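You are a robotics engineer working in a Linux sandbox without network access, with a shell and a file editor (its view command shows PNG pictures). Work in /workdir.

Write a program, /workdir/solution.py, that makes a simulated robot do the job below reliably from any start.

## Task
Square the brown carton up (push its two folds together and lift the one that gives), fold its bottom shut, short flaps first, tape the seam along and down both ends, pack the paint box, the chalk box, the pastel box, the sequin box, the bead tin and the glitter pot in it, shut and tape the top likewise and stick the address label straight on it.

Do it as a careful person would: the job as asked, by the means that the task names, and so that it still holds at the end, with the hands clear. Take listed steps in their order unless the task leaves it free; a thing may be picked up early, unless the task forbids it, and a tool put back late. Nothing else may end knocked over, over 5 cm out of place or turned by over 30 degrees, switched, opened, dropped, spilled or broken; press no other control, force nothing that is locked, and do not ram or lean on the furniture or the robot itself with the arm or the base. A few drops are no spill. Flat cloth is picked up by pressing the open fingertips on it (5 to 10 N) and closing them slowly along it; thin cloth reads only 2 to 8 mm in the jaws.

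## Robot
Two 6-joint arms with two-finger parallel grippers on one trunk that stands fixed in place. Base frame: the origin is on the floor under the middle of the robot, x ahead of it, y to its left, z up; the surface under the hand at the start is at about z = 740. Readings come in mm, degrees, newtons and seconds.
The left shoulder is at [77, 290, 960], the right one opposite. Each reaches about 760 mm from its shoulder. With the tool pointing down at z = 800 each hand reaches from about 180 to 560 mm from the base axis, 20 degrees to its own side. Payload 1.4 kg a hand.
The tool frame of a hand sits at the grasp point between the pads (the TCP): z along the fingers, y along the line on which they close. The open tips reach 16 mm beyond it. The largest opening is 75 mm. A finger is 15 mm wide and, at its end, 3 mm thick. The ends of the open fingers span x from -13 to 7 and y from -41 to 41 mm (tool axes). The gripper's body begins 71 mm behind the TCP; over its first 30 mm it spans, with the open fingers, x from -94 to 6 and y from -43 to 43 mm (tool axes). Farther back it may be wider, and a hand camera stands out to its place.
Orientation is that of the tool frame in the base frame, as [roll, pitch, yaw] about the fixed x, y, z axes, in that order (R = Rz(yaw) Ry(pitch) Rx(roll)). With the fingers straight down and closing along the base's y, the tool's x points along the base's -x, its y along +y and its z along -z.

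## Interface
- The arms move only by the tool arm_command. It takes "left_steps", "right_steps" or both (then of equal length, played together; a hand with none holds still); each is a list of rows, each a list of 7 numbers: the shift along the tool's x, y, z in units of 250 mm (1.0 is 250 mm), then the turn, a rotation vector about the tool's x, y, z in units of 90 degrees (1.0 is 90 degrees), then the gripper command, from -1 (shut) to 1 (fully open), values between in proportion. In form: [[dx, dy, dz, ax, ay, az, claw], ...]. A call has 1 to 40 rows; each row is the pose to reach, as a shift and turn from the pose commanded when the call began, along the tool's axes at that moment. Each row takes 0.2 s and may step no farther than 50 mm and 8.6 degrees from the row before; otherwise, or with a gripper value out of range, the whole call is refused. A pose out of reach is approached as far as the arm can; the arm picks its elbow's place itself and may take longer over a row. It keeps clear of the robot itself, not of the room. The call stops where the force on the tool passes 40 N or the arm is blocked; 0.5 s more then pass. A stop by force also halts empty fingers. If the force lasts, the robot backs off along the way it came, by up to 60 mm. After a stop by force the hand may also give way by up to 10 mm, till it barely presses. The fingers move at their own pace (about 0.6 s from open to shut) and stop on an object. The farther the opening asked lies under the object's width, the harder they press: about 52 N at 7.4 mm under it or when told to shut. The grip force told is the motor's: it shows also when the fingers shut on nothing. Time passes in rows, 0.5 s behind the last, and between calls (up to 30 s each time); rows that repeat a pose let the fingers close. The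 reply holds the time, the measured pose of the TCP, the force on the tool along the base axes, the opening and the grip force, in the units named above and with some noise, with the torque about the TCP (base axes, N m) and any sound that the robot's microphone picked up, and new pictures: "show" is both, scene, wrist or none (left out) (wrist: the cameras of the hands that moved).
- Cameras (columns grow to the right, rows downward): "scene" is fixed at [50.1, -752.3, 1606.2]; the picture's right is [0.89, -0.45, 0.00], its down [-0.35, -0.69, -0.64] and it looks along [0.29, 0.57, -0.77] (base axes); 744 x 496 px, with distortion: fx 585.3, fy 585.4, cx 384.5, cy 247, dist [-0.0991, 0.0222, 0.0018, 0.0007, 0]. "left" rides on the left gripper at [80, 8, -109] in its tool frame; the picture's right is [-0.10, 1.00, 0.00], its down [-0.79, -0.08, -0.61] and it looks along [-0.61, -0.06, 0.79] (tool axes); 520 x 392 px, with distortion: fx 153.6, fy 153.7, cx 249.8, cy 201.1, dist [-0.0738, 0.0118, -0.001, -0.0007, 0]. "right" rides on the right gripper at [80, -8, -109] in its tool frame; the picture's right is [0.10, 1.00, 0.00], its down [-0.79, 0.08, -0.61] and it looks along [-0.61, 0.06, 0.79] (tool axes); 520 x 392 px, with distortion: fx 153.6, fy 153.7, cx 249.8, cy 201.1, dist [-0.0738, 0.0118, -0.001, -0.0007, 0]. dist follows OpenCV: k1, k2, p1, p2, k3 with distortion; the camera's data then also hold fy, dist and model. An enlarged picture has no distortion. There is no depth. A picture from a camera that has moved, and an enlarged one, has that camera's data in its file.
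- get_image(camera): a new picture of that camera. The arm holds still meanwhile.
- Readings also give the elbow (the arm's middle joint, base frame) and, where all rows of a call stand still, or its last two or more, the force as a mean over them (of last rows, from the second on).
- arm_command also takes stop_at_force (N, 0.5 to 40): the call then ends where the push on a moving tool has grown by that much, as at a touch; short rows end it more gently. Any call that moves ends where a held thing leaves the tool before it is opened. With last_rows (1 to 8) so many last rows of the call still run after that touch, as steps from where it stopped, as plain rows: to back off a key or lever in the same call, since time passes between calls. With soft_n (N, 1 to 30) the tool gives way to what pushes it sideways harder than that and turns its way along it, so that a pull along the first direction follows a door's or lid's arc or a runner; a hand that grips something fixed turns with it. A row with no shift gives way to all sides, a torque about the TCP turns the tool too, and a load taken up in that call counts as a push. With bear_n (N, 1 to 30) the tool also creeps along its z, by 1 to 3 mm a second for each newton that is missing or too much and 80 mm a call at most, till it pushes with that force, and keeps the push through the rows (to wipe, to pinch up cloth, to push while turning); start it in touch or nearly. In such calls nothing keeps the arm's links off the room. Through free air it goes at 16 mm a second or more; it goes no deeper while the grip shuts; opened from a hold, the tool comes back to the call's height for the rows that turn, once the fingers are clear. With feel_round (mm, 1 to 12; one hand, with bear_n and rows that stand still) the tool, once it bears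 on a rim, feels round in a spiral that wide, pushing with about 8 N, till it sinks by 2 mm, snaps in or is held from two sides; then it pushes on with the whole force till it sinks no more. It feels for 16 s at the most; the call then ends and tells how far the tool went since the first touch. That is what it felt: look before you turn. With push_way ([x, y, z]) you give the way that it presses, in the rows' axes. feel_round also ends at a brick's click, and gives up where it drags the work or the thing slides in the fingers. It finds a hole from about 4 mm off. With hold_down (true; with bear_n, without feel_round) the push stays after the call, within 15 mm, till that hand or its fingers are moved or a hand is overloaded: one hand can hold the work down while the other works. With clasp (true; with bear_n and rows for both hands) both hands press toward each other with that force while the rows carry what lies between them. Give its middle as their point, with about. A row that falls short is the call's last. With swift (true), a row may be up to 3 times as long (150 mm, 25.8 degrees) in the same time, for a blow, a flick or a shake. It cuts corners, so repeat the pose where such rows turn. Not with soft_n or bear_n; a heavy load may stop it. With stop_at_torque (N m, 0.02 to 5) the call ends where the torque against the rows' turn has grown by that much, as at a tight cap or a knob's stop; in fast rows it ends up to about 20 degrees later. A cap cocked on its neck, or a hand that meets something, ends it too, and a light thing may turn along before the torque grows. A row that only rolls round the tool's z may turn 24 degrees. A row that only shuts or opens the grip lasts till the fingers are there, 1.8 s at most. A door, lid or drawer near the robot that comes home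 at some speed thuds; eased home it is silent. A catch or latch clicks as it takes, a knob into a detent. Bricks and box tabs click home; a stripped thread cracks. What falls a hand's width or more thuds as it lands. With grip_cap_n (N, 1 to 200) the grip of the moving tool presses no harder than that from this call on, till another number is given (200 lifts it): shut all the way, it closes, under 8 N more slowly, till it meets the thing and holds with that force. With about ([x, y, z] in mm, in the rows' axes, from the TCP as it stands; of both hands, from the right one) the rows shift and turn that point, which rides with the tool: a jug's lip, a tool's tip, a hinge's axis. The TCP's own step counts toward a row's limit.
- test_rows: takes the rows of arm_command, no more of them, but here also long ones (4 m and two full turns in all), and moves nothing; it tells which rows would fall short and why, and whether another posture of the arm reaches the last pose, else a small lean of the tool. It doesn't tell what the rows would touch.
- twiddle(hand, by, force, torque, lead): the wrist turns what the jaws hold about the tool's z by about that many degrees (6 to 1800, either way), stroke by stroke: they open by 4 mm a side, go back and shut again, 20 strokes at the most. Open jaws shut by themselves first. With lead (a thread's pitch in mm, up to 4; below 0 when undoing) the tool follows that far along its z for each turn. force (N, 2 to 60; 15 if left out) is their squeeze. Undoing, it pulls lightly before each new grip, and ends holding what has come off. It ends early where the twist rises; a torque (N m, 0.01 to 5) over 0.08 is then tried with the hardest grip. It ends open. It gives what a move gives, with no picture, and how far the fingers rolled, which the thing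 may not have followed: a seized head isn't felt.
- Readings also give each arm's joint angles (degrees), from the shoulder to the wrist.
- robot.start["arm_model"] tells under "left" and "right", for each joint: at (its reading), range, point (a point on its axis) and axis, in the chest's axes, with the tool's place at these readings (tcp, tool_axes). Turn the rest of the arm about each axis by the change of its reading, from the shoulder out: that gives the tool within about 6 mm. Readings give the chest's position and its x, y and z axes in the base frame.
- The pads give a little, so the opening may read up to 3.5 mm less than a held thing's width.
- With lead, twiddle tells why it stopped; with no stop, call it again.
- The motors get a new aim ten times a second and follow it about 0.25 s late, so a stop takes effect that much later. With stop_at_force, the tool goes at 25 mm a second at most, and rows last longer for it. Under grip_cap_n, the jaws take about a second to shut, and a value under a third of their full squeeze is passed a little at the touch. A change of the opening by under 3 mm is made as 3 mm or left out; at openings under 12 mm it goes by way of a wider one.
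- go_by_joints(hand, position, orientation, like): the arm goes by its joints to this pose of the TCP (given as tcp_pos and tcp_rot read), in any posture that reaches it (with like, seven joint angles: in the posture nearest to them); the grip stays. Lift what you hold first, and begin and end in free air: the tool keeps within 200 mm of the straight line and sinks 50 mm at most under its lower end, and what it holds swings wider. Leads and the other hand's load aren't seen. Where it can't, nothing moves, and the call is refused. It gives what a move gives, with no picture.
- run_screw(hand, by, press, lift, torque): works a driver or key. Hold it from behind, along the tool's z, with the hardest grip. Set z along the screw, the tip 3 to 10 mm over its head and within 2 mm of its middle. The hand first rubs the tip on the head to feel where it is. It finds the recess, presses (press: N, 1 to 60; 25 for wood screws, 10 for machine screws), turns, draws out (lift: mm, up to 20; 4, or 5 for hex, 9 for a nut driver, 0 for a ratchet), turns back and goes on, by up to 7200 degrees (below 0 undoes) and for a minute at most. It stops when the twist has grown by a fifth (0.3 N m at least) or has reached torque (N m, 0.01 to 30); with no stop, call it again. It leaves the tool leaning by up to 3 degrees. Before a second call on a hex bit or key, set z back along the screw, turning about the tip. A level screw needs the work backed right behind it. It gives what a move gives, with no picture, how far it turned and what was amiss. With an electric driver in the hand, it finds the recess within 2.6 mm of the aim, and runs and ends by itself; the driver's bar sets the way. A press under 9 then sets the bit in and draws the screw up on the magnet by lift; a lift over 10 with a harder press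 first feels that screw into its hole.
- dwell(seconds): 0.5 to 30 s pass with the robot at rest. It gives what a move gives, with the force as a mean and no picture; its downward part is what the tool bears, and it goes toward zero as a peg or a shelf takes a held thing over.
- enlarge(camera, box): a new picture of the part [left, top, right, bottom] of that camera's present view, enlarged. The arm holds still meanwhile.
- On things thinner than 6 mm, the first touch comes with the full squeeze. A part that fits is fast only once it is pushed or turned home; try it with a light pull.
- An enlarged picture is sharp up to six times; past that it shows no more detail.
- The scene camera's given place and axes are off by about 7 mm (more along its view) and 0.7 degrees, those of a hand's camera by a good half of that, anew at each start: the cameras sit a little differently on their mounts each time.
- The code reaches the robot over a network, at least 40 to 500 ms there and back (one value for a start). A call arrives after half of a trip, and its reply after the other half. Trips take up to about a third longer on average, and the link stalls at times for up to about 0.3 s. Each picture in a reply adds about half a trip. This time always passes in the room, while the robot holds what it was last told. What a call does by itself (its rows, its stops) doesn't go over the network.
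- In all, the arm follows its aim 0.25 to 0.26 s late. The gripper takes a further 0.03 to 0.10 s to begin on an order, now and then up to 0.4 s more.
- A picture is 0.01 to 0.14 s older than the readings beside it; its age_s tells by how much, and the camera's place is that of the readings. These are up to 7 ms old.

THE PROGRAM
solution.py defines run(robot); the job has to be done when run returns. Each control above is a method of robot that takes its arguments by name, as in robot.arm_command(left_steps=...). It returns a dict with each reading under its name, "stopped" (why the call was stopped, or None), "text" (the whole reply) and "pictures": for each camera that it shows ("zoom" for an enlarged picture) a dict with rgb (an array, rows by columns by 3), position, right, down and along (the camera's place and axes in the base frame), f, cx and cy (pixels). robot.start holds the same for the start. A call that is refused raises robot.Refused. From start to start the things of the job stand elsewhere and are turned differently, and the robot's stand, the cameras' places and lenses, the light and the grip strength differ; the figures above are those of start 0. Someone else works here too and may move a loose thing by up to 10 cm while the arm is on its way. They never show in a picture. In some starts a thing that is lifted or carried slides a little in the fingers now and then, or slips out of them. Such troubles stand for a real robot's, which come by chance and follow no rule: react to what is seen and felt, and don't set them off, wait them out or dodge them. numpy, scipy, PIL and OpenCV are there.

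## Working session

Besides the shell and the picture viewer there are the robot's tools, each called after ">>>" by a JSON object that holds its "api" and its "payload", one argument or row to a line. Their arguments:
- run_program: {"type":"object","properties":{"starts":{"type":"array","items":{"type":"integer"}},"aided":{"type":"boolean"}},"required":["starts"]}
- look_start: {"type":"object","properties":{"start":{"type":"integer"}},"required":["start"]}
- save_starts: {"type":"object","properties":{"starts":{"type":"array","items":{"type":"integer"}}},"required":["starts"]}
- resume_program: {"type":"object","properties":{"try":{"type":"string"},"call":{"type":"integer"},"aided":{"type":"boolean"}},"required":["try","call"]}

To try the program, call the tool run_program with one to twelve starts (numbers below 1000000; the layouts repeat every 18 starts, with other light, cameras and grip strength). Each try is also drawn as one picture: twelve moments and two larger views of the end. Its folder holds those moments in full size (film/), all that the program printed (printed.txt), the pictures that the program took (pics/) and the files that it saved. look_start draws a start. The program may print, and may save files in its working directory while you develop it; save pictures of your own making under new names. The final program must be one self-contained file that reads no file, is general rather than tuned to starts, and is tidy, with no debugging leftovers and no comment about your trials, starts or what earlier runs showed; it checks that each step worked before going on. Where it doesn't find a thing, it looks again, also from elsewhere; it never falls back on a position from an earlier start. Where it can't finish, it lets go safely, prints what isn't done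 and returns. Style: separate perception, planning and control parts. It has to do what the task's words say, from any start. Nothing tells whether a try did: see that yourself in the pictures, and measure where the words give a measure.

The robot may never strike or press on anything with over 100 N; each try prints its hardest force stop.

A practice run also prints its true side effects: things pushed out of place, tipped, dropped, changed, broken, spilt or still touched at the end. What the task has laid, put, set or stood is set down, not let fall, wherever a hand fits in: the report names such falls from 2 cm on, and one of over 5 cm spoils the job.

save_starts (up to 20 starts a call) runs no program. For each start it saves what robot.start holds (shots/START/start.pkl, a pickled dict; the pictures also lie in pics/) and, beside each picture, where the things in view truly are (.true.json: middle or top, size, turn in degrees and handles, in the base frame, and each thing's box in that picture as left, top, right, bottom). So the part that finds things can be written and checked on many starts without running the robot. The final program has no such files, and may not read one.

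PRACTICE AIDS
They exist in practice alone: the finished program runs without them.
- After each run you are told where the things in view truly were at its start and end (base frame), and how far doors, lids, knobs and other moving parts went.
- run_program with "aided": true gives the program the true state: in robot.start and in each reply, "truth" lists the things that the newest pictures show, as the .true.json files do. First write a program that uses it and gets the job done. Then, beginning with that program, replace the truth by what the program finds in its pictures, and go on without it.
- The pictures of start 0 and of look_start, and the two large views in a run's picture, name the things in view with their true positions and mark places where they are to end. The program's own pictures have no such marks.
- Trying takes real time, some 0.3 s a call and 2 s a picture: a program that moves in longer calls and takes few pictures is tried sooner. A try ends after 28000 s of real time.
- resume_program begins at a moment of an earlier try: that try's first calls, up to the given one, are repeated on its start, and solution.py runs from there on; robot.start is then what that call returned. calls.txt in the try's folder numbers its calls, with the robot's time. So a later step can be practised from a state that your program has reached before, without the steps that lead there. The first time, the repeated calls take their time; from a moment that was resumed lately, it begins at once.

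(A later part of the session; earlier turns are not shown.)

```bash
cd /workdir && wc -l m/*.py && cat mk && cat dev.py && cat m/h_job.py
```

```text
   161 m/a_geo.py
   155 m/b_body.py
   137 m/c_things.py
   462 m/d_see.py
   170 m/e_plan.py
   256 m/e_plan2.py
   154 m/f_control.py
   198 m/g_job.py
   344 m/h_job.py
  2037 total
#!/bin/bash
# ./mk [extra.py ...]   env: R=run:state  U=until  VB=1
cd /workdir; cat m/*.py dev.py "$@" > solution.py
[ -n "$U" ] && echo "UNTIL = $U" >> solution.py
[ -n "$VB" ] && echo "VERBOSE = True" >> solution.py
[ -n "$R" ] && python3 - "$R" <<'P'
import sys,pickle,zlib,base64,glob
t,k=sys.argv[1].split(':'); t,s=(t+'.*').split('.')[:2]; d=glob.glob(f'/workdir/runs/{int(t):03d}_start{s}')[0]
n,b=pickle.load(open(d+'/states.pkl','rb'))[k]
open('/workdir/solution.py','a').write('\nRESUME=(%d,%r)\n'%(n,base64.b64encode(zlib.compress(b)).decode()))
print('resume',d.split('/')[-1],n)
P
python3 -m py_compile solution.py; [ -n "$D" ] && { python3 dry2.py $D 2>&1 | cut -c1-200 | tail -${N:-12}; }; date +%T


# ---------------------------------------------------------------- development only
import pickle, io, traceback, base64, zlib, time, os
np.set_printoptions(precision=1, suppress=True, linewidth=170)
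_logf = open('dev.txt', 'w')
def say(*a): print(*a, file=_logf, flush=True)
RESUME = None; UNTIL = None; VERBOSE = False; KEEP = True
class _P(pickle.Pickler):
    def persistent_id(self, o):
        if isinstance(o, Rec): return '#robot'
        if isinstance(o, type) and globals().get(o.__name__) is o and o.__module__ == Trouble.__module__: return o.__name__
def dumps(o):
    b = io.BytesIO(); _P(b).dump(o); return b.getvalue()
def loads(b, robot=None):
    u = pickle.Unpickler(io.BytesIO(b))
    class U(pickle.Unpickler):
        def persistent_load(self, n): return robot if n == '#robot' else globals()[n]
    return U(io.BytesIO(b)).load()
class Rec:
    def __init__(self, robot):
        self.robot, self.start, self.Refused = robot, robot.start, robot.Refused
        self.n = RESUME[0] if RESUME else 0; self.truth = {}; self.truth_seen = {}; self.fresh = {}; self.log = []; self.states = {}; self.t = 0; self.views = 0; self.tag = ''
        self.note(robot.start)
    def note(self, r):
        self.t = r.get('t', self.t)
        if r.get('pictures'):
            self.fresh = {k['name']: k for k in r.get('truth') or []}; self.truth.update(self.fresh); self.truth_seen.update(self.fresh)
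    def __getattr__(self, name):
        f = getattr(self.robot, name)
        def g(**kw):
            try: r = f(**kw)
            except self.Refused as e: say('  REFUSED', name, e); raise
            self.n += 1; self.note(r)
            if name not in ('enlarge', 'get_image'):
                extra = [l for l in r['text'].split('\n') if not l.startswith(('stops so far', 't:', 'left_', 'right_', 'chest', 'left joints', 'right joints', 'truth'))]
                if extra: say('  !', self.n, name, ' | '.join(extra)[:260])
            self.log.append((self.n, name, kw, {k: v for k, v in r.items() if k not in ('pictures', 'truth')}))
            return r
        return g
_look, _move = Rig.look, Rig.move
def look(self, hand, points):
    v = _look(self, hand, points); R = self.robot; R.views += 1
    if KEEP: open('v%03d.pkl' % R.n, 'wb').write(dumps(dict(view=v, truth=R.fresh, tag=R.tag, calibration=self.calibration.values, t=R.t)))
    return v
def move(self, paths, **kw):
    s = _move(self, paths, **kw)
    if VERBOSE:
        for h in paths:
            a = self.arms[h]
            say('  mv', self.robot.n, h[0], a.tip.round(), 'err', (a.tip - apply(a.goal, FINGERTIP)).round(), '%.0fd' % gap(a.tool, a.goal)[1], 'F', a.force.round(), 'w', a.wrench[:3].round(), 'o', a.opening)
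    return s
Rig.look, Rig.move = look, move
def tcarton(t):
    ab=lambda n:''.join(w[0] for w in n.split()[2:4]); o=''
    a,b=t.get('brown carton left wall'),t.get('brown carton right wall'); k=t.get('brown carton')
    if k: o+='front %s yaw %s tilt %s '%(k['centre'],k['yaw'],k.get('tilt'))
    if a and b: a,b=vec(*a['centre']),vec(*b['centre']); o+='mid %s yaw %.1f '%((a+b)/2,heading(a-b)-90)
    return o+' '.join('%s:%.0f'%(ab(n),k['now']) for n,k in sorted(t.items()) if 'carton' in n and 'now' in k and 'back wall' not in n and 'right wall' not in n)
def peek(job,cams=('scene',)):
    t={}
    for c in cams: t.update({k['name']:k for k in job.rig.robot.get_image(camera=c).get('truth') or []})
    say('   PEEK',job.rig.robot.n,tcarton(t)); return t
def snap(job,at,size=400,cam='scene'):
    R=job.rig.robot; p=R.start['pictures']['scene']; l=apply(inv(camera_pose(p)),at); u=l[:2]/l[2]*p['f']+(p['cx'],p['cy']); h=size/2*p['f']/l[2]*vec(1.5,1); u=np.clip(u,h,(744,496)-h)
    cv2.imwrite('snap%04d.png'%R.n,R.enlarge(camera='scene',box=[int(v) for v in(*(u-h),*(u+h))])['pictures']['zoom']['rgb'][:,:,::-1])
def _wrap(name,report):
    f=getattr(Bench,name)
    def g(self,*a,**k):
        R=self.rig.robot; R.truth_seen={}; r=f(self,*a,**k); say('  SEE',R.n,name[4:],report(self,R.truth_seen,*a)); return r
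    setattr(Bench,name,g)
def _d(frame,k,turn=0): return str(np.r_[place_of(frame)[:2]-k['centre'][:2],wrap(yaw_of(frame)-k['yaw']-turn,180)]) if k else '-'
_wrap('see_tube',lambda j,t:'%s %.0f | %s'%(flat_place(j.tube.frame),j.tube.shear,tcarton(t)))
_wrap('see_carton',lambda j,t,*a:'%s %s | %s'%(flat_place(j.carton.frame),j.carton.flaps.round(),tcarton(t)))
_wrap('see_gun',lambda j,t:'%s err %s'%(flat_place(j.gun),_d(j.gun@pose((-141.5,50.5,0)),t.get('red tape gun'))))
_wrap('see_label',lambda j,t:'%s err %s'%(flat_place(j.label),_d(j.label,t.get('address label'),90)))
_wrap('see_good',lambda j,t,g:'%s %s err %s'%(g.name,flat_place(j.goods[g]),_d(j.goods[g],t.get(g.name))))
_locate=locate; SCORES=[]
def locate(*a,**k):
    f=_locate(*a,**k)
    if VERBOSE or f.agreement<0.6: say('     fit',f.value.round(),'%.2f %.2f'%f[1:])
    return f
def checkpoint(job, name, index):
    R = job.rig.robot; R.states[name] = (R.n, dumps((job, index, R.truth))); pickle.dump(R.states, open('states.pkl', 'wb'))
def run(robot):
    robot = Rec(robot); first = k = 0; t0 = time.time()
    if RESUME: job, first, robot.truth = loads(zlib.decompress(base64.b64decode(RESUME[1])), robot)
    else: job = Job(robot)
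    try:
        steps = job.steps()
        for k in range(first, len(steps)):
            checkpoint(job, str(k), k); robot.tag = str(k)
            if UNTIL is not None and k >= UNTIL: break
            say('== %d %s  call %d t %.0f real %.0f' % (k, steps[k][0], robot.n, robot.t, time.time() - t0))
            steps[k][1]()
        else: checkpoint(job, str(len(steps)), len(steps))
        if 'experiment' in globals(): experiment(job); checkpoint(job, 'x', k)
    except Exception: say(traceback.format_exc()); print('EXC', traceback.format_exc()[-300:]); checkpoint(job, 'e', k)
    finally:
        say('== end call %d t %.0f real %.0f views %d' % (robot.n, robot.t, time.time() - t0, robot.views)); pickle.dump(robot.log, open('log.pkl', 'wb'))
SHORT_YAW, LONG_YAW = -11.0, 56.0  # how the carton stands for its short flaps, and for its long flaps and the tape
FLIP_OFFSET = 30.0  # how far from the middle of its walls the carton is held to be turned over


class Job(Bench):
    def __init__(self, robot):
        super().__init__(robot)
        self.station = self.gun_home = self.grip = None

    def steps(self):
        def closing(end):
            return [(f'fold the short {end} flaps', self.fold_short_flaps), (f'fold the long {end} flaps', self.fold_long_flaps),
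                    (f'tape the {end}', self.tape)]

        return ([('calibrate', self.calibrate), ('find the things', self.survey), ('square the carton up', self.square_up),
                 ('stand it bottom up', self.stand_up)] + closing('bottom') + [('turn the carton over', self.turn_over)]
                + [(f'pack the {good.name}', lambda good=good: self.pack(good)) for good in GOODS]
                + closing('top') + [('put the tape gun back', self.return_gun), ('stick the label on', self.stick_label)])

    # ------------------------------------------------------------------------------------------------ squaring up
    def square_up(self):
        for attempt in range(7):
            self.see_tube()
            if 84 <= self.tube.shear <= 100:
                return
            if self.tube.shear < 15:
                self.break_open()
            else:
                self.push_over(attempt)
        raise Trouble('the carton does not stay square')

    def break_open(self):
        """Pushes the two folds together with the right one lifted, harder and harder, until the carton gives."""
        left, right = self.arms['left'], self.arms['right']
        stop, lift = plan_stop(self.planner, self.tube, 30), plan_lift(self.planner, self.tube)
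        across = self.tube.frame[:3, 1]
        self.go('left', stop[0], 0)
        self.go('right', lift[0], 0)
        self.move({'left': raised(stop[1], 12), 'right': raised(lift[1], 12)}, step=12)
        self.move({'left': Path.through(stop[1], -5 * EZ), 'right': Path.through(lift[1], -4 * EZ)}, step=5, hold=2)
        lift = raised(lift, right.tip[2] - TABLE + 1)
        self.move({'left': Path.through(stop[1], -20 * EZ - 4 * across), 'right': lift[1]}, step=5, hold=1)
        self.move({'right': Path.through(lift[2], 5 * across)}, step=4, hold=2)
        lift = shifted(lift, across * (across @ place_of(right.tool - lift[2])))
        line = unit(left.tip - apply(lift[2:], FINGERTIP))
        self.move({'right': Path.through(lift[2:], 8 * line)}, step=8, turn=3, hold=1)
        span = norm(left.tip - right.tip)
        for force in range(12, 37, 3):
            if span < LENGTH + WIDTH - 20 or norm(left.tip - right.tip) < span - 14:
                break
            self.move({'left': Path.through(stop[1], -20 * EZ - 0.55 * force * across), 'right': Path.through(lift[-1], force * line[-1])},
                      step=4, hold=1)
        self.move({'left': stop[1], 'right': right.tool}, step=10)
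        self.move({'right': shifted(right.goal, -70 * across)}, step=6)
        self.set_tube(self.tube._replace(shear=40))
        self.move({'left': stop[0], 'right': shifted(right.goal, 50 * EZ - 20 * across)}, step=15)

    def push_over(self, attempt):
        """Leans the tube well past square and holds it there, since it springs back."""
        shears = np.r_[np.linspace(min(self.tube.shear, 90) - 6, STOP_UNTIL, 6), 114, 124, 132, 137 + attempt]
        stop, push = plan_stop(self.planner, self.tube, 48), plan_shear(self.planner, self.tube, shears)
        self.go('left', stop[0], 0)
        self.go('right', push[0], 0)
        self.move({'left': Path.through(stop[1], -2 * EZ), 'right': push[1]}, step=10, hold=1)
        self.move({'right': push[2:8]}, step=10)
        self.move({'left': shifted(stop[1], rotate(self.tube.frame, ((0, 45, 40), (0, 190, 140))))}, step=20)
        self.move({'right': push[8:]}, step=6, hold=20 + 10 * attempt)
        self.move({'right': push[:5:-1]}, step=10)
        self.move({'right': shifted(push[6], rotate(self.tube.frame, (0, -70, 40)))}, step=12)
        self.set_tube(self.tube._replace(shear=90))

    # ------------------------------------------------------------------------------------------------ carrying the carton
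    def carry(self, frames, rolls, half, body, spin, weight=0.7):
        """Takes the carton between the fingertips of both hands through these frames and rolls, and lets go of it."""
        def carton_at(frames, rolls):
            return [Box.spanning(turned(frames, EY, rolls), *body)]

        plans = {hand: plan_clasp(self.planner, hand, frames, rolls, half, spin, carton_at) for hand in HANDS}
        for hand in HANDS:
            self.go(hand, plans[hand][0], 0)
        self.move({hand: plans[hand][1] for hand in HANDS}, step=15)
        squeeze = {hand: -SIDE[hand] * (6 + weight / 2) * frames[:, :3, 1] for hand in HANDS}
        self.move({hand: Path.through(plans[hand][2], squeeze[hand][0]) for hand in HANDS}, step=5, hold=2)
        gripped = abs(norm(self.arms['left'].tip - self.arms['right'].tip) - 2 * half) < 12
        if gripped:
            self.move({hand: Path.through(plans[hand][3:-3], squeeze[hand][1:-1] + EZ * weight / 2) for hand in HANDS}, step=10, turn=4)
            self.move({hand: Path.through(plans[hand][-3], squeeze[hand][-1]) for hand in HANDS}, step=5, hold=2)
        out = [-2, -1] if gripped else [1, 0]
        self.move({hand: plans[hand][out] for hand in HANDS}, step=8)
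        return gripped

    def stand_up(self):
        self.station = plan_station(self.planner, self.sheet)
        for attempt in range(3):
            if attempt:
                self.square_up()
            grasp = self.tube.frame @ pose(vec(0, -cos(self.tube.shear), sin(self.tube.shear)) * WIDTH / 2 + EZ * CARD / 2)
            goal = level_pose(*self.station, TABLE, SHORT_YAW)
            frames = np.concatenate([raised(grasp, vec(0, 25)), raised(goal, vec(*[175] * 7, ON_FLAPS + 8, ON_FLAPS - 3))])
            size = vec(ON_FLAPS, (LENGTH + CARD) / 2, (WIDTH + CARD) / 2)
            if self.carry(frames, np.r_[0, 0, np.linspace(0, 92, 7), 92, 92], size[1], (-size, size), -35):
                self.set_carton(Carton(goal, ON_FLAPS, np.zeros(4)))
                return self.see_carton()
        raise Trouble('the carton could not be taken by its ends')

    def turn_over(self):
        """Rolls the carton end over end, held by its long walls near the open end."""
        height = ON_FLAPS - FLIP_OFFSET
        size = vec((LENGTH + CARD) / 2, (WIDTH + CARD) / 2)
        for _ in range(3):
            self.see_carton()
            grasp = turned(self.carton.facing(LONG_YAW).frame, EZ, -90)
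            goal = level_pose(*self.station, TABLE, -15)
            down = ON_BOTTOM + FLIP_OFFSET
            frames = np.concatenate([raised(grasp, height + vec(0, 25)), raised(goal, vec(*[185] * 11, down + 25, down - 3))])
            rolls = np.r_[0, 0, np.linspace(0, 186, 11), 186, 186]
            if self.carry(frames, rolls, size[1], ((*-size, -height), (*size, ON_BOTTOM + FLIP_OFFSET)), -150):
                self.set_carton(Carton(turned(goal, EZ, 90), ON_BOTTOM, np.zeros(4)))
                return self.turn_to(SHORT_YAW)
        raise Trouble('the carton could not be taken by its sides')

    def turn_to(self, yaw):
        """Slides the open carton round to this yaw at its station, held by an upright long flap."""
        for _ in range(4):
            self.see_carton()
            self.set_carton(self.carton.facing(yaw))
            goal = level_pose(*self.station, TABLE, yaw)
            distance, angle = gap(self.carton.frame, goal)
            if distance < 20 and angle < 7:
                return
            hand, poses = plan_turn(self.planner, self.carton, goal)
            self.go(hand, poses[0], 44)
            self.move({hand: poses[1]}, step=12, hold=1)
            if self.rig.grip(hand, 0) > 1:
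                self.move({hand: poses[2:-1]}, step=12, turn=3, hold=2)
                self.set_carton(self.carton._replace(frame=goal))
            self.rig.grip(hand, 44)
            self.move({hand: raised(self.arms[hand].goal, 60)}, step=15)
            self.rig.grip(hand, 0)
        raise Trouble('the carton could not be turned')

    # ------------------------------------------------------------------------------------------------ folding
    def fold(self, sides, last):
        """Each hand folds the flap of its side to this angle; they push against each other, so the carton stays put."""
        angles = np.linspace(max(0.0, min(*self.carton.flaps[sides], 90) - 10), last, int(last / 11))
        plans = {hand: plan_fold(self.planner, hand, self.carton, k, angles) for hand, k in zip(HANDS, sides)}
        for hand, (poses, _) in plans.items():
            self.go(hand, poses[0], 0)
        self.move({hand: poses[1] for hand, (poses, _) in plans.items()}, step=12)
        trackers = [Tracker(self.arms[hand]) for hand in HANDS]
        self.follow(trackers, [[*zip(poses[2:], forces[2:]), (poses[-1], forces[-1])] for poses, forces in plans.values()], step=8)
        self.move({hand: poses[-2::-1] for hand, (poses, _) in plans.items()}, step=14)
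        flaps = self.carton.flaps.copy()
        flaps[sides] = 0.6 * last
        self.set_carton(self.carton._replace(flaps=flaps))

    def fold_short_flaps(self):
        self.turn_to(SHORT_YAW)
        for _ in range(3):
            self.fold([0, 2], 148)
            self.turn_to(SHORT_YAW)
            if self.carton.flaps[[0, 2]].min() > 70:
                return
        raise Trouble('the short flaps do not stay down')

    def fold_long_flaps(self):
        self.turn_to(LONG_YAW)
        for _ in range(3):
            self.fold([3, 1], 90)
            self.see_carton()
            if self.carton.flaps[[1, 3]].min() > 36:
                return
        raise Trouble('the long flaps do not stay bent')

    # ------------------------------------------------------------------------------------------------ the tape gun
    def take_gun(self, nominal):
        """Grips the lying gun by its handle and lifts it."""
        for _ in range(3):
            self.grip = plan_gun_grasp(self.planner, self.gun, nominal)[0]
            grasp = self.gun @ gun_grip(self.grip)
            self.go('right', raised(grasp, 70), 52)
            found = find_gun([self.rig.look('right', outline(gun_boxes(self.gun)))], self.gun)
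            if found.agreement > 0.4 and gap(found.value @ ROLL, self.gun @ ROLL)[0] < 10:
                self.move({'right': grasp}, step=10, hold=2)
                if abs(self.rig.grip('right', 0) - 21) < 4:
                    self.arms['right'].load, self.obstacles['gun'] = gun_load(self.grip), []
                    self.move({'right': raised(grasp, vec(15, 90))}, step=8, hold=1)
                    return self.measure_grip()
                self.rig.grip('right', 52)
                self.move({'right': raised(grasp, 70)}, step=12)
            self.see_gun()
        raise Trouble('the tape gun could not be gripped')

    def measure_grip(self):
        """The handle may slide in the fingers: sees how it lies in them now."""
        arm = self.arms['right']
        view = self.rig.look('right', outline(gun_boxes(arm.tool @ inv(gun_grip(self.grip)))))
        found = find_grip(view, arm.tool, self.grip)
        if arm.opening < 15 or found.agreement < 0.4:
            raise Trouble('the tape gun has slipped out')
        self.grip, arm.load = found.value, gun_load(found.value)

    def lay_gun(self, place):
        arm = self.arms['right']
        self.go('right', raised(place @ gun_grip(self.grip), 70))
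        self.measure_grip()
        grasp = place @ gun_grip(self.grip)
        self.move({'right': raised(grasp, 12)}, step=10)
        arm.load = NO_LOAD
        self.move({'right': raised(grasp, -1)}, step=4, hold=2)
        self.rig.grip('right', 52)
        self.move({'right': raised(grasp, 70)}, step=12)
        self.set_gun(place)
        self.rig.grip('right', 0)

    def fetch_gun(self):
        """Takes the gun with the camera on the roller's side, after turning it on the table if the wrist needs that."""
        self.see_gun()
        if self.gun_home is None:
            self.gun_home = self.gun
        for _ in range(3):
            if plan_gun_grasp(self.planner, self.gun, TAPING_GRIP)[1] >= -2:
                return self.take_gun(TAPING_GRIP)
            place = plan_gun_place(self.planner, self.gun, [block((*self.station - 165, TABLE), (*self.station + 165, 900))])
            self.take_gun(TURNING_GRIP)
            self.lay_gun(place)
            self.see_gun()
        raise Trouble('the tape gun lies out of reach')

    def return_gun(self):
        for _ in range(3):
            self.see_gun()
            distance, angle = gap(self.gun @ pose(GUN_CENTRE), self.gun_home @ pose(GUN_CENTRE))
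            if distance < 20 and angle < 10:
                return
            self.take_gun(TURNING_GRIP)
            self.lay_gun(self.gun_home)
        raise Trouble('the tape gun is not back in its place')

    # ------------------------------------------------------------------------------------------------ taping
    def hold_seam(self):
        """The left fingers press both long flaps flat."""
        poses, openings, forces = plan_seam_hold(self.planner, self.carton, max(self.carton.flaps[[1, 3]].min() - 3, 36))
        self.go('left', poses[0], FULL_OPENING)
        self.move({'left': poses[1]}, step=10)
        for tool, opening, force in zip(poses[2:], openings[2:], forces[2:]):
            self.move({'left': Path.through(tool, -force * EZ)}, step=6, hold=1, opening=opening)
        self.move({'left': Path.through(poses[-1], -22 * EZ)}, step=6, hold=2)
        self.set_carton(self.carton._replace(flaps=np.full(4, 90.0)))
        if self.arms['left'].tip[2] > TABLE + self.carton.top + 8:
            raise Trouble('the long flaps do not go down')

    def press(self, hand, tool, force):
        self.go(hand, raised(tool, 35), 0)
        self.move({hand: raised(tool, 6)}, step=10)
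        self.move({hand: Path.through(tool, -force * EZ)}, step=5, hold=2)

    def lift_off(self, hand, height=35):
        self.move({hand: raised(self.arms[hand].goal, vec(3, height))}, step=8)

    def roll(self, tracker, stations):
        """Takes the roller through stations: y, z, the handle's slope, and the push along y and z."""
        for y, z, slope, *push in stations:
            tool = taping_pose(self.carton, y, z, slope) @ gun_grip(self.grip)
            for _ in range(3):
                self.move({'right': tracker.path(tool, rotate(self.carton.frame, (0, *push)), any(push))}, step=8, turn=3, hold=1)
                if tracker.learn() < 5:
                    break

    def tape(self):
        self.fetch_gun()
        gun_place = self.gun
        self.see_carton(['left'])
        self.hold_seam()
        wall = (LENGTH + CARD) / 2 + ROLLER
        self.go('right', taping_pose(self.carton, -wall - 22, 25, UPRIGHT) @ gun_grip(self.grip))
        self.measure_grip()
        tracker = Tracker(self.arms['right'], place_of(inv(gun_grip(self.grip))), 0.6)
        self.roll(tracker, [(-wall - 14, -DOWN_THE_ENDS, UPRIGHT, 0, 0)])
        self.roll(tracker, [(-wall, z, UPRIGHT, 4.5, 0) for z in np.linspace(-DOWN_THE_ENDS, -8, 4)])
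        self.roll(tracker, [(-wall + 4, 9, UPRIGHT, 3, -3)] + [(y, ROLLER, UPRIGHT, 0, -5.5) for y in (-112, -94, -76)])
        self.lift_off('left')
        side = plan_press(self.planner, 'left', raised(self.carton.frame, self.carton.top), [(56, 20, 0)], (-165, 48, -70))[0]
        self.press('left', side, 22)
        self.roll(tracker, [(y, ROLLER, np.interp(y, (-76, 100), (UPRIGHT, LEANING)), 0, -5.5) for y in np.linspace(-55, 112, 9)])
        self.roll(tracker, [(wall - 4, 9, LEANING, -3.5, -3.5)] + [(wall, z, LEANING, -5, 0) for z in np.linspace(-10, -DOWN_THE_ENDS, 4)])
        self.roll(tracker, [(wall + 20, -DOWN_THE_ENDS, LEANING, 0, 0), (wall + 60, -30, 60, 0, 0), (wall + 60, 50, 70, 0, 0)])
        self.lift_off('left', 60)
        self.lay_gun(gun_place)
        self.see_carton()
        if self.carton.flaps.min() < 80:
            raise Trouble('the tape does not hold the flaps')

    # ------------------------------------------------------------------------------------------------ packing
    def pack(self, good):
        arm = self.arms['left']
        for _ in range(5):
            self.see_carton(['right'])
            self.see_good(good)
            destination = packed_pose(self.carton, good)
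            here, there, grip, margin = plan_pick(self.planner, good, self.goods[good], destination)
            staged = margin < -4
            if staged:
                destination = plan_staging(self.planner, good)
                here, there, grip, margin = plan_pick(self.planner, good, self.goods[good], destination, 30)
                if margin < -5:
                    raise Trouble(f'the {good.name} lies out of reach')
            if not self.pick(good, here, grip):
                continue
            above = raised(there, 70 if staged else TABLE + self.carton.middle + ON_FLAPS + 25 - destination[2, 3])
            self.go('left', above)
            self.move({'left': raised(there, 14)}, step=12, hold=1)
            self.move({'left': raised(there, -1.5)}, step=4, hold=2)
            held = arm.opening > good.size[1] - 6
            self.rig.grip('left', good.size[1] + 9)
            arm.load = NO_LOAD
            self.move({'left': [raised(there, 25), above]}, step=12)
            self.rig.grip('left', 0)
            if held and not staged:
                self.goods[good] = destination
                return
            self.set_good(good, destination if staged else self.goods[good])
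        raise Trouble(f'the {good.name} could not be packed')

    def pick(self, good, grasp, grip):
        arm, frame, opening = self.arms['left'], self.goods[good], min(good.size[1] + 20, FULL_OPENING)
        self.go('left', raised(grasp, 70), opening)
        found = find_good([self.rig.look('left', drum(frame, 70, 0, 30))], good, frame, 12)
        if found.agreement < 0.25 or gap(found.value, frame)[0] > 9:
            return False
        self.move({'left': shifted(grasp, place_of(found.value - frame))}, step=10, hold=2)
        if abs(self.rig.grip('left', 0) - good.size[1] + 1) < 4.5:
            arm.load, self.obstacles[good.name] = good_load(good, grip), []
            self.move({'left': raised(arm.goal, vec(15, 70))}, step=10, hold=1)
            if arm.opening > good.size[1] - 6:
                return True
        arm.load = NO_LOAD
        self.rig.grip('left', opening)
        self.move({'left': raised(grasp, 70)}, step=12)
        return False

    # ------------------------------------------------------------------------------------------------ the label
    def stick_label(self):
        pass
```

```bash
cd /workdir && cat m/a_geo.py m/b_body.py m/c_things.py
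```

```text
"""Squares a flat carton up, tapes its bottom, packs it, tapes its top and labels it, with two arms.

Parts: geometry, the robot's body, the things of the job, perception, planning, control, and the job itself.
Lengths are in mm, angles in degrees, forces in N; poses are 4 x 4 matrices in the base frame.
"""
import itertools
from collections import namedtuple

import cv2
import numpy as np
from scipy.optimize import least_squares
from scipy.spatial.transform import Rotation


class Trouble(Exception):
    """A step could not be done as planned."""


# ====================================================================================================== geometry
# Wherever it makes sense, these functions take stacks of angles, points and poses as well as single ones.
EX, EY, EZ = np.eye(3)


def vec(*parts):
    return np.stack(np.broadcast_arrays(*parts), -1).astype(float)


def norm(v):
    return np.linalg.norm(v, axis=-1)


def unit(v):
    return np.asarray(v, float) / np.maximum(norm(v), 1e-9)[..., None]


def sin(degrees):
    return np.sin(np.radians(degrees))


def cos(degrees):
    return np.cos(np.radians(degrees))


def wrap(degrees, period=360.0):
    return (degrees + period / 2) % period - period / 2


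def heading(v):
    return np.degrees(np.arctan2(v[..., 1], v[..., 0]))


def rot(axis, degrees):
    K = np.cross(np.eye(3), unit(axis))
    return np.eye(3) + np.multiply.outer(sin(degrees), K) + np.multiply.outer(1 - cos(degrees), K @ K)


def rotvec(R):
    return Rotation.from_matrix(R).as_rotvec(degrees=True)


def from_rotvec(degrees):
    return Rotation.from_rotvec(degrees, degrees=True).as_matrix()


def aim(z, x):
    """The orientation with this z axis and its x axis as near to x as can be."""
    z = unit(z)
    y = unit(np.cross(z, x))
    return np.stack(np.broadcast_arrays(np.cross(y, z), y, z), -1)


def pose(p=(0, 0, 0), R=np.eye(3)):
    T = np.zeros(np.broadcast_shapes(np.shape(p)[:-1], R.shape[:-2]) + (4, 4))
    T[..., :3, :3], T[..., :3, 3], T[..., 3, 3] = R, p, 1
    return T


def level_pose(x, y, z, yaw):
    return pose(vec(x, y, z), rot(EZ, yaw))


def place_of(T):
    return T[..., :3, 3]


def yaw_of(T):
    return heading(T[..., :3, 0])


def rotate(T, v):
    return np.einsum('...ij,...j->...i', T[..., :3, :3], np.asarray(v, float))


def apply(T, points):
    return rotate(T, points) + place_of(T)


def apply_each(T, points):
    """Every pose of a stack applied to a list of points."""
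    return np.asarray(points, float) @ np.swapaxes(T[..., :3, :3], -1, -2) + T[..., None, :3, 3]


def inv(T):
    R = np.swapaxes(T[..., :3, :3], -1, -2)
    return pose(-rotate(R, place_of(T)), R)


def shifted(T, d):
    return pose(place_of(T) + np.asarray(d, float), T[..., :3, :3])


def raised(T, height):
    return shifted(T, np.multiply.outer(height, EZ))


def turned(T, axis, degrees):
    """The pose turned about one of its own axes."""
    return T @ pose(R=rot(axis, degrees))


def between(A, B, share):
    turn = from_rotvec(np.multiply.outer(share, rotvec(A[:3, :3].T @ B[:3, :3])))
    return pose(place_of(A) + np.multiply.outer(share, place_of(B) - place_of(A)), A[:3, :3] @ turn)


def gap(A, B):
    """Distance and angle between poses."""
    trace = np.einsum('...ij,...ij', A[..., :3, :3], B[..., :3, :3])
    return norm(place_of(A) - place_of(B)), np.degrees(np.arccos(np.clip((trace - 1) / 2, -1, 1)))


class Box(namedtuple('Box', 'frame half')):
    """A block, given by the pose of its middle and its half sizes."""

    @classmethod
    def spanning(cls, frame, low, high):
        low, high = np.asarray(low, float), np.asarray(high, float)
        return cls(frame @ pose((low + high) / 2), (high - low) / 2)

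    def distance(self, points):
        d = np.abs((points - place_of(self.frame)[..., None, :]) @ self.frame[..., :3, :3]) - self.half
        return norm(np.maximum(d, 0)) + np.minimum(d.max(-1), 0)

    def corners(self):
        return apply_each(self.frame, self.half * list(itertools.product((-1, 1), repeat=3)))


def search(merit, centre, spread, rounds=5, count=160, seed=0):
    """Cross-entropy search for the parameters of highest merit; gives them and their merit."""
    random = np.random.default_rng(seed)
    best, scatter = np.asarray(centre, float), np.diag(spread).astype(float)
    mean = best
    for _ in range(rounds):
        tried = np.vstack([best, mean, mean + random.standard_normal((count, len(scatter))) @ scatter])
        merits = merit(tried)
        order = np.argsort(-merits)[:count // 8]
        best, mean = tried[order[0]], tried[order].mean(0)
        scatter = np.vstack([0.85 * (tried[order] - mean) / np.sqrt(len(order)), 0.4 * scatter])
    return best, merits[order[0]]


# ============================================================================================== the robot's body
HANDS = ('left', 'right')
SIDE = {'left': 1.0, 'right': -1.0}
OTHER = {'left': 'right', 'right': 'left'}
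JOINT_RANGE = np.array([[-148, 173], [-88, 118], [2, 175], [-88, 88], [2, 178], [-118, 118]], float)
STIFFNESS = vec(80, 80, 80, 10, 10, 10)  # N m per radian
UPPER_ARM, FOREARM, WRIST, HAND = 264.0, vec(245, 0, 60), 74.0, vec(166.3, 0, -44)
TOOL_AXES = np.array([[0, 0, 1], [0, 1, 0], [-1, 0, 0]], float)
LINK_MASSES = [(1, (0, 0, 132), 1.47), (2, (122, 0, 50), 0.98), (3, (50, 0, 10), 0.47), (4, (10, 0, 0), 0.4),
               (5, (70, 0, 0), 0.7)]  # link, centre, kg
FINGERTIP = vec(0, 0, 16)
FULL_OPENING = 75.0
TRUNK_BOXES = [Box.spanning(pose(), (-90, -425, 845), (140, 425, 893)), Box.spanning(pose(), (-95, -32, 893), (-25, 32, 1600))]


def shoulder(hand):
    return vec(60, 300 * SIDE[hand], 960)


def joint_axes(hand):
    s = SIDE[hand]
    return [-s * EZ, EY, EY, EY, s * EZ, -s * EX]


def link_frames(hand, q):
    """The frames of the six links and of the tool."""
    angles = np.moveaxis(q - vec(0, 0, 90, 0, 90, 0), -1, 0)
    origins = [shoulder(hand), 20 * EX, UPPER_ARM * EZ, FOREARM, WRIST * EX, np.zeros(3)]
    steps = [pose(origin, rot(axis, angle)) for origin, axis, angle in zip(origins, joint_axes(hand), angles)]
    return list(itertools.accumulate(steps + [pose(HAND, TOOL_AXES)], np.matmul))


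def forward(hand, q):
    return link_frames(hand, q)[-1]


def joint_room(q):
    """Degrees left to the joints' ends and to the stretched elbow."""
    room = np.minimum(q - JOINT_RANGE[:, 0], JOINT_RANGE[:, 1] - q).min(-1)
    return np.minimum(room, (q[..., 2] - heading(FOREARM[::2])) / 2)


def inverse(hand, T):
    """Joint angles for a tool pose, and the room that they leave (below zero: out of reach)."""
    s, fore = SIDE[hand], norm(FOREARM)
    R = T[..., :3, :3] @ TOOL_AXES.T
    wrist = place_of(T) - R @ HAND - shoulder(hand)
    azimuth = heading(wrist)
    R = rot(EZ, -azimuth) @ R
    pitch = np.arctan2(-R[..., 2, 0], R[..., 0, 0])
    x, z = norm(wrist[..., :2]) - 20 - WRIST * np.cos(pitch), wrist[..., 2] + WRIST * np.sin(pitch)
    stretch = (x * x + z * z - UPPER_ARM ** 2 - fore ** 2) / (2 * UPPER_ARM * fore)
    bend = np.arccos(np.clip(stretch, -1, 1))
    upper = np.degrees(np.arctan2(x, z) - np.arctan2(fore * np.sin(bend), UPPER_ARM + fore * np.cos(bend)))
    elbow = np.degrees(bend) + heading(FOREARM[::2])
    q = vec(-s * azimuth, upper, elbow, wrap(np.degrees(pitch) - upper - elbow + 90),
            90 + s * np.degrees(np.arcsin(np.clip(R[..., 1, 0], -1, 1))), -s * heading(R[..., 1, 1:] * (1, -1)))
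    return q, np.minimum(joint_room(q), 60 * (1 - stretch))


def jacobian(hand, q, point=None, link=6):
    """Row j: how a point on a link (the TCP, if left out) moves and turns, in m and radians, for a radian of joint j."""
    frames = link_frames(hand, q)
    point = apply(frames[link], np.zeros(3) if point is None else point)
    axes = np.stack([rotate(frame, axis) * (j <= link) for j, (frame, axis) in enumerate(zip(frames, joint_axes(hand)))], -2)
    levers = np.stack([point - place_of(frame) for frame in frames[:6]], -2) / 1000
    return np.concatenate([np.cross(axes, levers), axes], -1)


def gravity_torques(hand, q):
    return sum(-9.81 * mass * jacobian(hand, q, centre, link)[..., 2] for link, centre, mass in LINK_MASSES)


def point_stiffness(hand, q, point):
    """N per mm with which the soft joints hold a point of the tool in place."""
    J = jacobian(hand, q, point)[:, :3]
    return np.linalg.inv(J.T @ (J / STIFFNESS[:, None]) + 1e-3 * np.eye(3)) / 1000


def tool_axes(angles):
    """Tool orientation from the fingers' heading, downward pitch and roll (0: camera underneath)."""
    angles = np.asarray(angles, float)
    return rot(EZ, angles[..., 0]) @ rot(EY, angles[..., 1]) @ rot(EX, angles[..., 2]) @ TOOL_AXES


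def leaning(angles):
    """Orientation of a tool that points down: its tips swung ahead and to the left, and its turn about itself."""
    angles = np.asarray(angles, float)
    return rot(EY, -angles[..., 0]) @ rot(EX, angles[..., 1]) @ rot(EZ, angles[..., 2]) @ tool_axes((0, 90, 0))


def tip_at(points, axes):
    """Tool poses with the fingertips at these points."""
    return pose(points, axes) @ pose(-FINGERTIP)


def eye_of(hand):
    return vec(80, 8 * SIDE[hand], -109)


def hand_balls(opening):
    """The gripper as balls (x, y, z, radius) in the tool frame: fingertips first, the camera last."""
    finger = [(0.5, 1.5, 11, 5), (-5, 3, -2, 10), (-7, 6, -20, 14), (-28, 6, -23, 13), (-12, 8, -45, 19), (-45, 8, -42, 16),
              (-72, 8, -54, 13), (-45, 8, -62, 18), (-87, 8, -64, 11)]
    balls = [(x, s * (opening / 2 + y), z, r) for x, y, z, r in finger for s in (1, -1)]
    balls += [(x, y, -86, 17) for x in (-79, -44, -9) for y in (-28, 0, 28)]
    balls += [(-44, 0, z, 32) for z in (-112, -140, -168)] + [(18, 0, -122, 11), (48, 0, -122, 11), (85, 0, -122, 23)]
    return np.array(balls, float)


TIP_BALLS, CAMERA_BALLS, FOREARM_BALLS, UPPER_ARM_BALLS = 4, 3, 5, 4


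def arm_balls(hand, q, carried):
    """Centres and radii of the balls that ride with the tool, then of the forearm's and the upper arm's."""
    frames = link_frames(hand, q)
    root, elbow, wrist = (place_of(frames[k])[..., None, :] for k in (1, 2, 3))
    fore = wrist + (elbow - wrist) * np.linspace(0, 1, FOREARM_BALLS)[:, None]
    upper = elbow + (root - elbow) * np.linspace(0.25, 1, UPPER_ARM_BALLS)[:, None]
    centres = np.concatenate([apply_each(frames[-1], carried[:, :3]), fore, upper], -2)
    return centres, np.r_[carried[:, 3], [45.0] * (FOREARM_BALLS + UPPER_ARM_BALLS)]


class Calibration:
    """How the true poses of tools and cameras differ from what the motors read.

    For each arm: the joints' offsets, the error left at the TCP in a usual posture, the base's tilt, and the camera's shift and turn.
    """
    SPREAD = np.tile([1, 0.7, 0.7, 3, 1.2, 2.5] + [5, 5, 4] + [0.5, 0.5] + [2.5] * 3 + [0.3] * 3, 2)
    USUAL = vec(20, 20, 95, 65, 90, 20)

    def __init__(self, values=np.zeros(len(SPREAD))):
        self.values, self.offsets, self.bases, self.mounts = values, {}, {}, {}
        for hand, v in zip(HANDS, values.reshape(2, -1)):
            read, true = (pose(place_of(forward(hand, self.USUAL + offsets))) for offsets in (0, v[:6]))
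            self.offsets[hand] = v[:6]
            self.bases[hand] = read @ pose(v[6:9], from_rotvec((*v[9:11], 0))) @ inv(true)
            self.mounts[hand] = pose(eye_of(hand) + v[11:14], from_rotvec(v[14:])) @ pose(-eye_of(hand))

    @staticmethod
    def sag(hand, q):
        """Bending and play of the joints under the arm's own weight."""
        torques = gravity_torques(hand, q)
        return vec(0, 0.02, 0.04, 0.05, 0, 0) * torques + vec(0, 0.1, 0.1, 0.15, 0.36, 0) * np.tanh(torques / 0.1)

    def tool(self, hand, q, sag=None):
        """The true tool pose at these joint readings."""
        return self.bases[hand] @ forward(hand, q + self.offsets[hand] + (self.sag(hand, q) if sag is None else sag))

    def readings(self, hand, T):
        """The joint readings at which the tool truly has this pose, and the room that they leave."""
        q, room = inverse(hand, inv(self.bases[hand]) @ T)
        return q - self.offsets[hand] - self.sag(hand, q), room


# ========================================================================================= the things of the job
TABLE = 740.0
LENGTH, WIDTH, WALL, FLAP, CARD = 240.0, 170.0, 101.0, 85.0, 3.5  # the carton, between its creases
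SHEET_WIDTH, SHEET_HEIGHT, SHEET_LEAN, SHEET_FOOT = 420.0, 297.0, 30.0, TABLE + 1


def sheet_plane(x, y, yaw, lean=SHEET_LEAN, z=SHEET_FOOT):
    """The instruction sheet's frame: from the middle of its foot, x to the right, y up the sheet, z out of it."""
    return pose(vec(x, y, z), rot(EZ, yaw) @ rot(EY, lean) @ aim(-EX, -EY))


def sheet_corners(plane):
    return apply_each(plane, vec((-0.5, 0.5, 0.5, -0.5), (0, 0, 1, 1), 0) * (SHEET_WIDTH, SHEET_HEIGHT, 0))


def sheet_boxes(plane):
    """The sheet with its prop, and the room's wall behind it."""
    wall = place_of(plane)[0] + 190
    return [Box.spanning(plane, (-SHEET_WIDTH / 2, 0, -120), (SHEET_WIDTH / 2, SHEET_HEIGHT, 2)),
            Box.spanning(pose(), (wall, -1500, 0), (wall + 500, 1500, 2000))]


# ---------------------------------------------------------------------------------------------------- the carton
LONG_HINGE, SHORT_HINGE = 51.5, 47.5  # from the walls' middle to the creases of the long and the short flaps
ON_FLAPS, ON_BOTTOM = LONG_HINGE + FLAP, LONG_HINGE + CARD / 2  # height of the walls' middle over the table


class Tube(namedtuple('Tube', 'frame shear')):
    """The carton lying on a long wall, flat (shear 0) to square (90). The frame is under that wall's middle, x along the tube."""

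    def short_wall(self, side):
        """From its lower fold the wall runs along -y."""
        return self.frame @ pose(vec(0, side * LENGTH / 2, CARD / 2 + CARD * cos(self.shear) * (side > 0)), rot(EX, -self.shear))

    def boxes(self):
        long, short = vec(LONG_HINGE + FLAP, LENGTH / 2, CARD / 2), vec(SHORT_HINGE + FLAP, WIDTH / 2, CARD / 2)
        left, right = (self.short_wall(side) @ pose(-WIDTH / 2 * EY) for side in (1, -1))
        roof = pose(apply(left, -WIDTH / 2 * EY), self.frame[..., :3, :3]) @ pose(-LENGTH / 2 * EY)
        return [Box(raised(self.frame, CARD / 2), long), Box(roof, long), Box(left, short), Box(right, short)]


class Carton(namedtuple('Carton', 'frame middle flaps')):
    """The carton standing. The frame is on the table, y along the seam; `middle` is the height of the walls' middle.

    Sides are numbered 0 to 3: +y (short), -x (long), -y (short), +x (long). `flaps` are the upper flaps' angles, 0 upright.
    """

    @property
    def top(self):
        return self.middle + LONG_HINGE + CARD / 2

    def side(self, k):
        """The frame at the middle of a side's upper crease: y outward, z up."""
        out, up = (WIDTH / 2, LONG_HINGE) if k % 2 else (LENGTH / 2, SHORT_HINGE)
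        return turned(self.frame, EZ, 90 * k) @ pose((0, out, self.middle + up))

    def flap(self, k, angle=None):
        """The frame at a flap's crease: y out of its outer face, z toward its edge."""
        return turned(self.side(k), EX, self.flaps[..., k] if angle is None else angle)

    def flap_box(self, k, angle=None):
        half = (LENGTH if k % 2 else WIDTH - 8) / 2 - 1
        return Box.spanning(self.flap(k, angle), (-half, -CARD / 2, 0), (half, CARD / 2, FLAP))

    def wall_boxes(self):
        halves = [(LENGTH if k % 2 else WIDTH) / 2 + CARD / 2 for k in range(4)]
        walls = [Box.spanning(self.side(k), (-h, -CARD / 2, -self.middle - (LONG_HINGE if k % 2 else SHORT_HINGE)), (h, CARD / 2, 0))
                 for k, h in enumerate(halves)]
        return walls + [Box.spanning(self.frame, (-WIDTH / 2, -LENGTH / 2, 0), (WIDTH / 2, LENGTH / 2, 2 * CARD))] * (self.middle < ON_FLAPS)

    def boxes(self):
        return self.wall_boxes() + [self.flap_box(k) for k in range(4)]

    def facing(self, yaw):
        """The same carton, described by whichever of its two frames is nearer to this yaw."""
        if abs(wrap(yaw_of(self.frame) - yaw)) <= 90:
            return self
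        return Carton(turned(self.frame, EZ, 180), self.middle, np.roll(self.flaps, 2))


# ------------------------------------------------------------------------------- the goods, the gun and the label
def drum(frame, radius, low, high):
    """Corners of a cylinder about a frame's z."""
    angles = np.arange(0, 360, 15)[:, None]
    return apply_each(frame, vec(radius * cos(angles), radius * sin(angles), vec(low, high)).reshape(-1, 3))


class Good(namedtuple('Good', 'name size round tint')):
    """One of the things to be packed. Its frame is under its middle, x along its length."""

    def box(self, frame):
        return Box(raised(frame, self.size[2] / 2), vec(*self.size) / 2)

    def solid(self, frame, more=0.0):
        length, width, height = self.size
        if self.round:
            return drum(frame, width / 2 + more, 0, height)
        return Box(raised(frame, height / 2), vec(length + 2 * more, width + 2 * more, height) / 2).corners()


GOODS = [Good('paint box', (90, 45, 28), False, (-0.6, -0.45)), Good('chalk box', (85, 52, 22), False, (-0.5, 0.46)),
         Good('pastel box', (75, 48, 20), False, (0.56, -0.75)), Good('sequin box', (60, 45, 24), False, (0.36, 0.56)),
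         Good('bead tin', (52, 52, 24), True, (0.16, -1.1)), Good('glitter pot', (42, 42, 32), True, (0.48, 0.24))]

# The gun's frame is at the roller's middle: x from the handle to the roller, y toward the roll, z along the roller.
GUN_LYING, ROLLER, TAPE_WIDTH = 29.0, 12.0, 50.0  # the frame's height when it lies; the roller's radius
ROLL, ROLL_RADIUS, HUB_RADIUS = pose((-106.5, 58.5, 0)), 54.0, 38.0
HANDLE = ((-295, 21.5, -16), (-175, 43.5, 16))
GUN_CENTRE, GUN_WEIGHT = vec(-110, 42, -4), 3.7
GUN_BALLS = np.array([(0, 0, z, 13) for z in (-17, 0, 17)] + [(-30, 20, z, 17) for z in (-15, 12)]
                     + [(-106.5 + 30 * cos(a), 58.5 + 30 * sin(a), 0, 32) for a in range(0, 360, 45)]
                     + [(x, 32.5, 0, 18) for x in range(-280, -170, 25)], float)


def gun_grip(p):
    """The tool in the gun's frame, from its place along and across the handle, its lean to the roller and its turn."""
    p = np.asarray(p, float)
    return pose(vec(p[..., 0], 32.5, p[..., 1]), leaning(vec(p[..., 2], 0, p[..., 3])))


def gun_boxes(frame):
    return [Box.spanning(frame, *span) for span in (HANDLE, ((-160, 22, -29), (-53, 95, 27)), ((-143, 5, -29), (-70, 112, 27)),
                                                    ((-60, -12, -29), (12, 40, 27)))]


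# The label's frame is at its middle, x along its length and away from the end that stands out over the feeder.
LABEL_LENGTH, LABEL_WIDTH, FEEDER_HEIGHT = 114.0, 76.0, 75.0


def label_corners(frame):
    return apply_each(frame, vec((-1, 1, 1, -1), (-1, -1, 1, 1), 0) * (LABEL_LENGTH / 2, LABEL_WIDTH / 2, 0))


def feeder_box(label):
    return Box.spanning(label, (-27, -60, -FEEDER_HEIGHT), (91, 60, -1))
```

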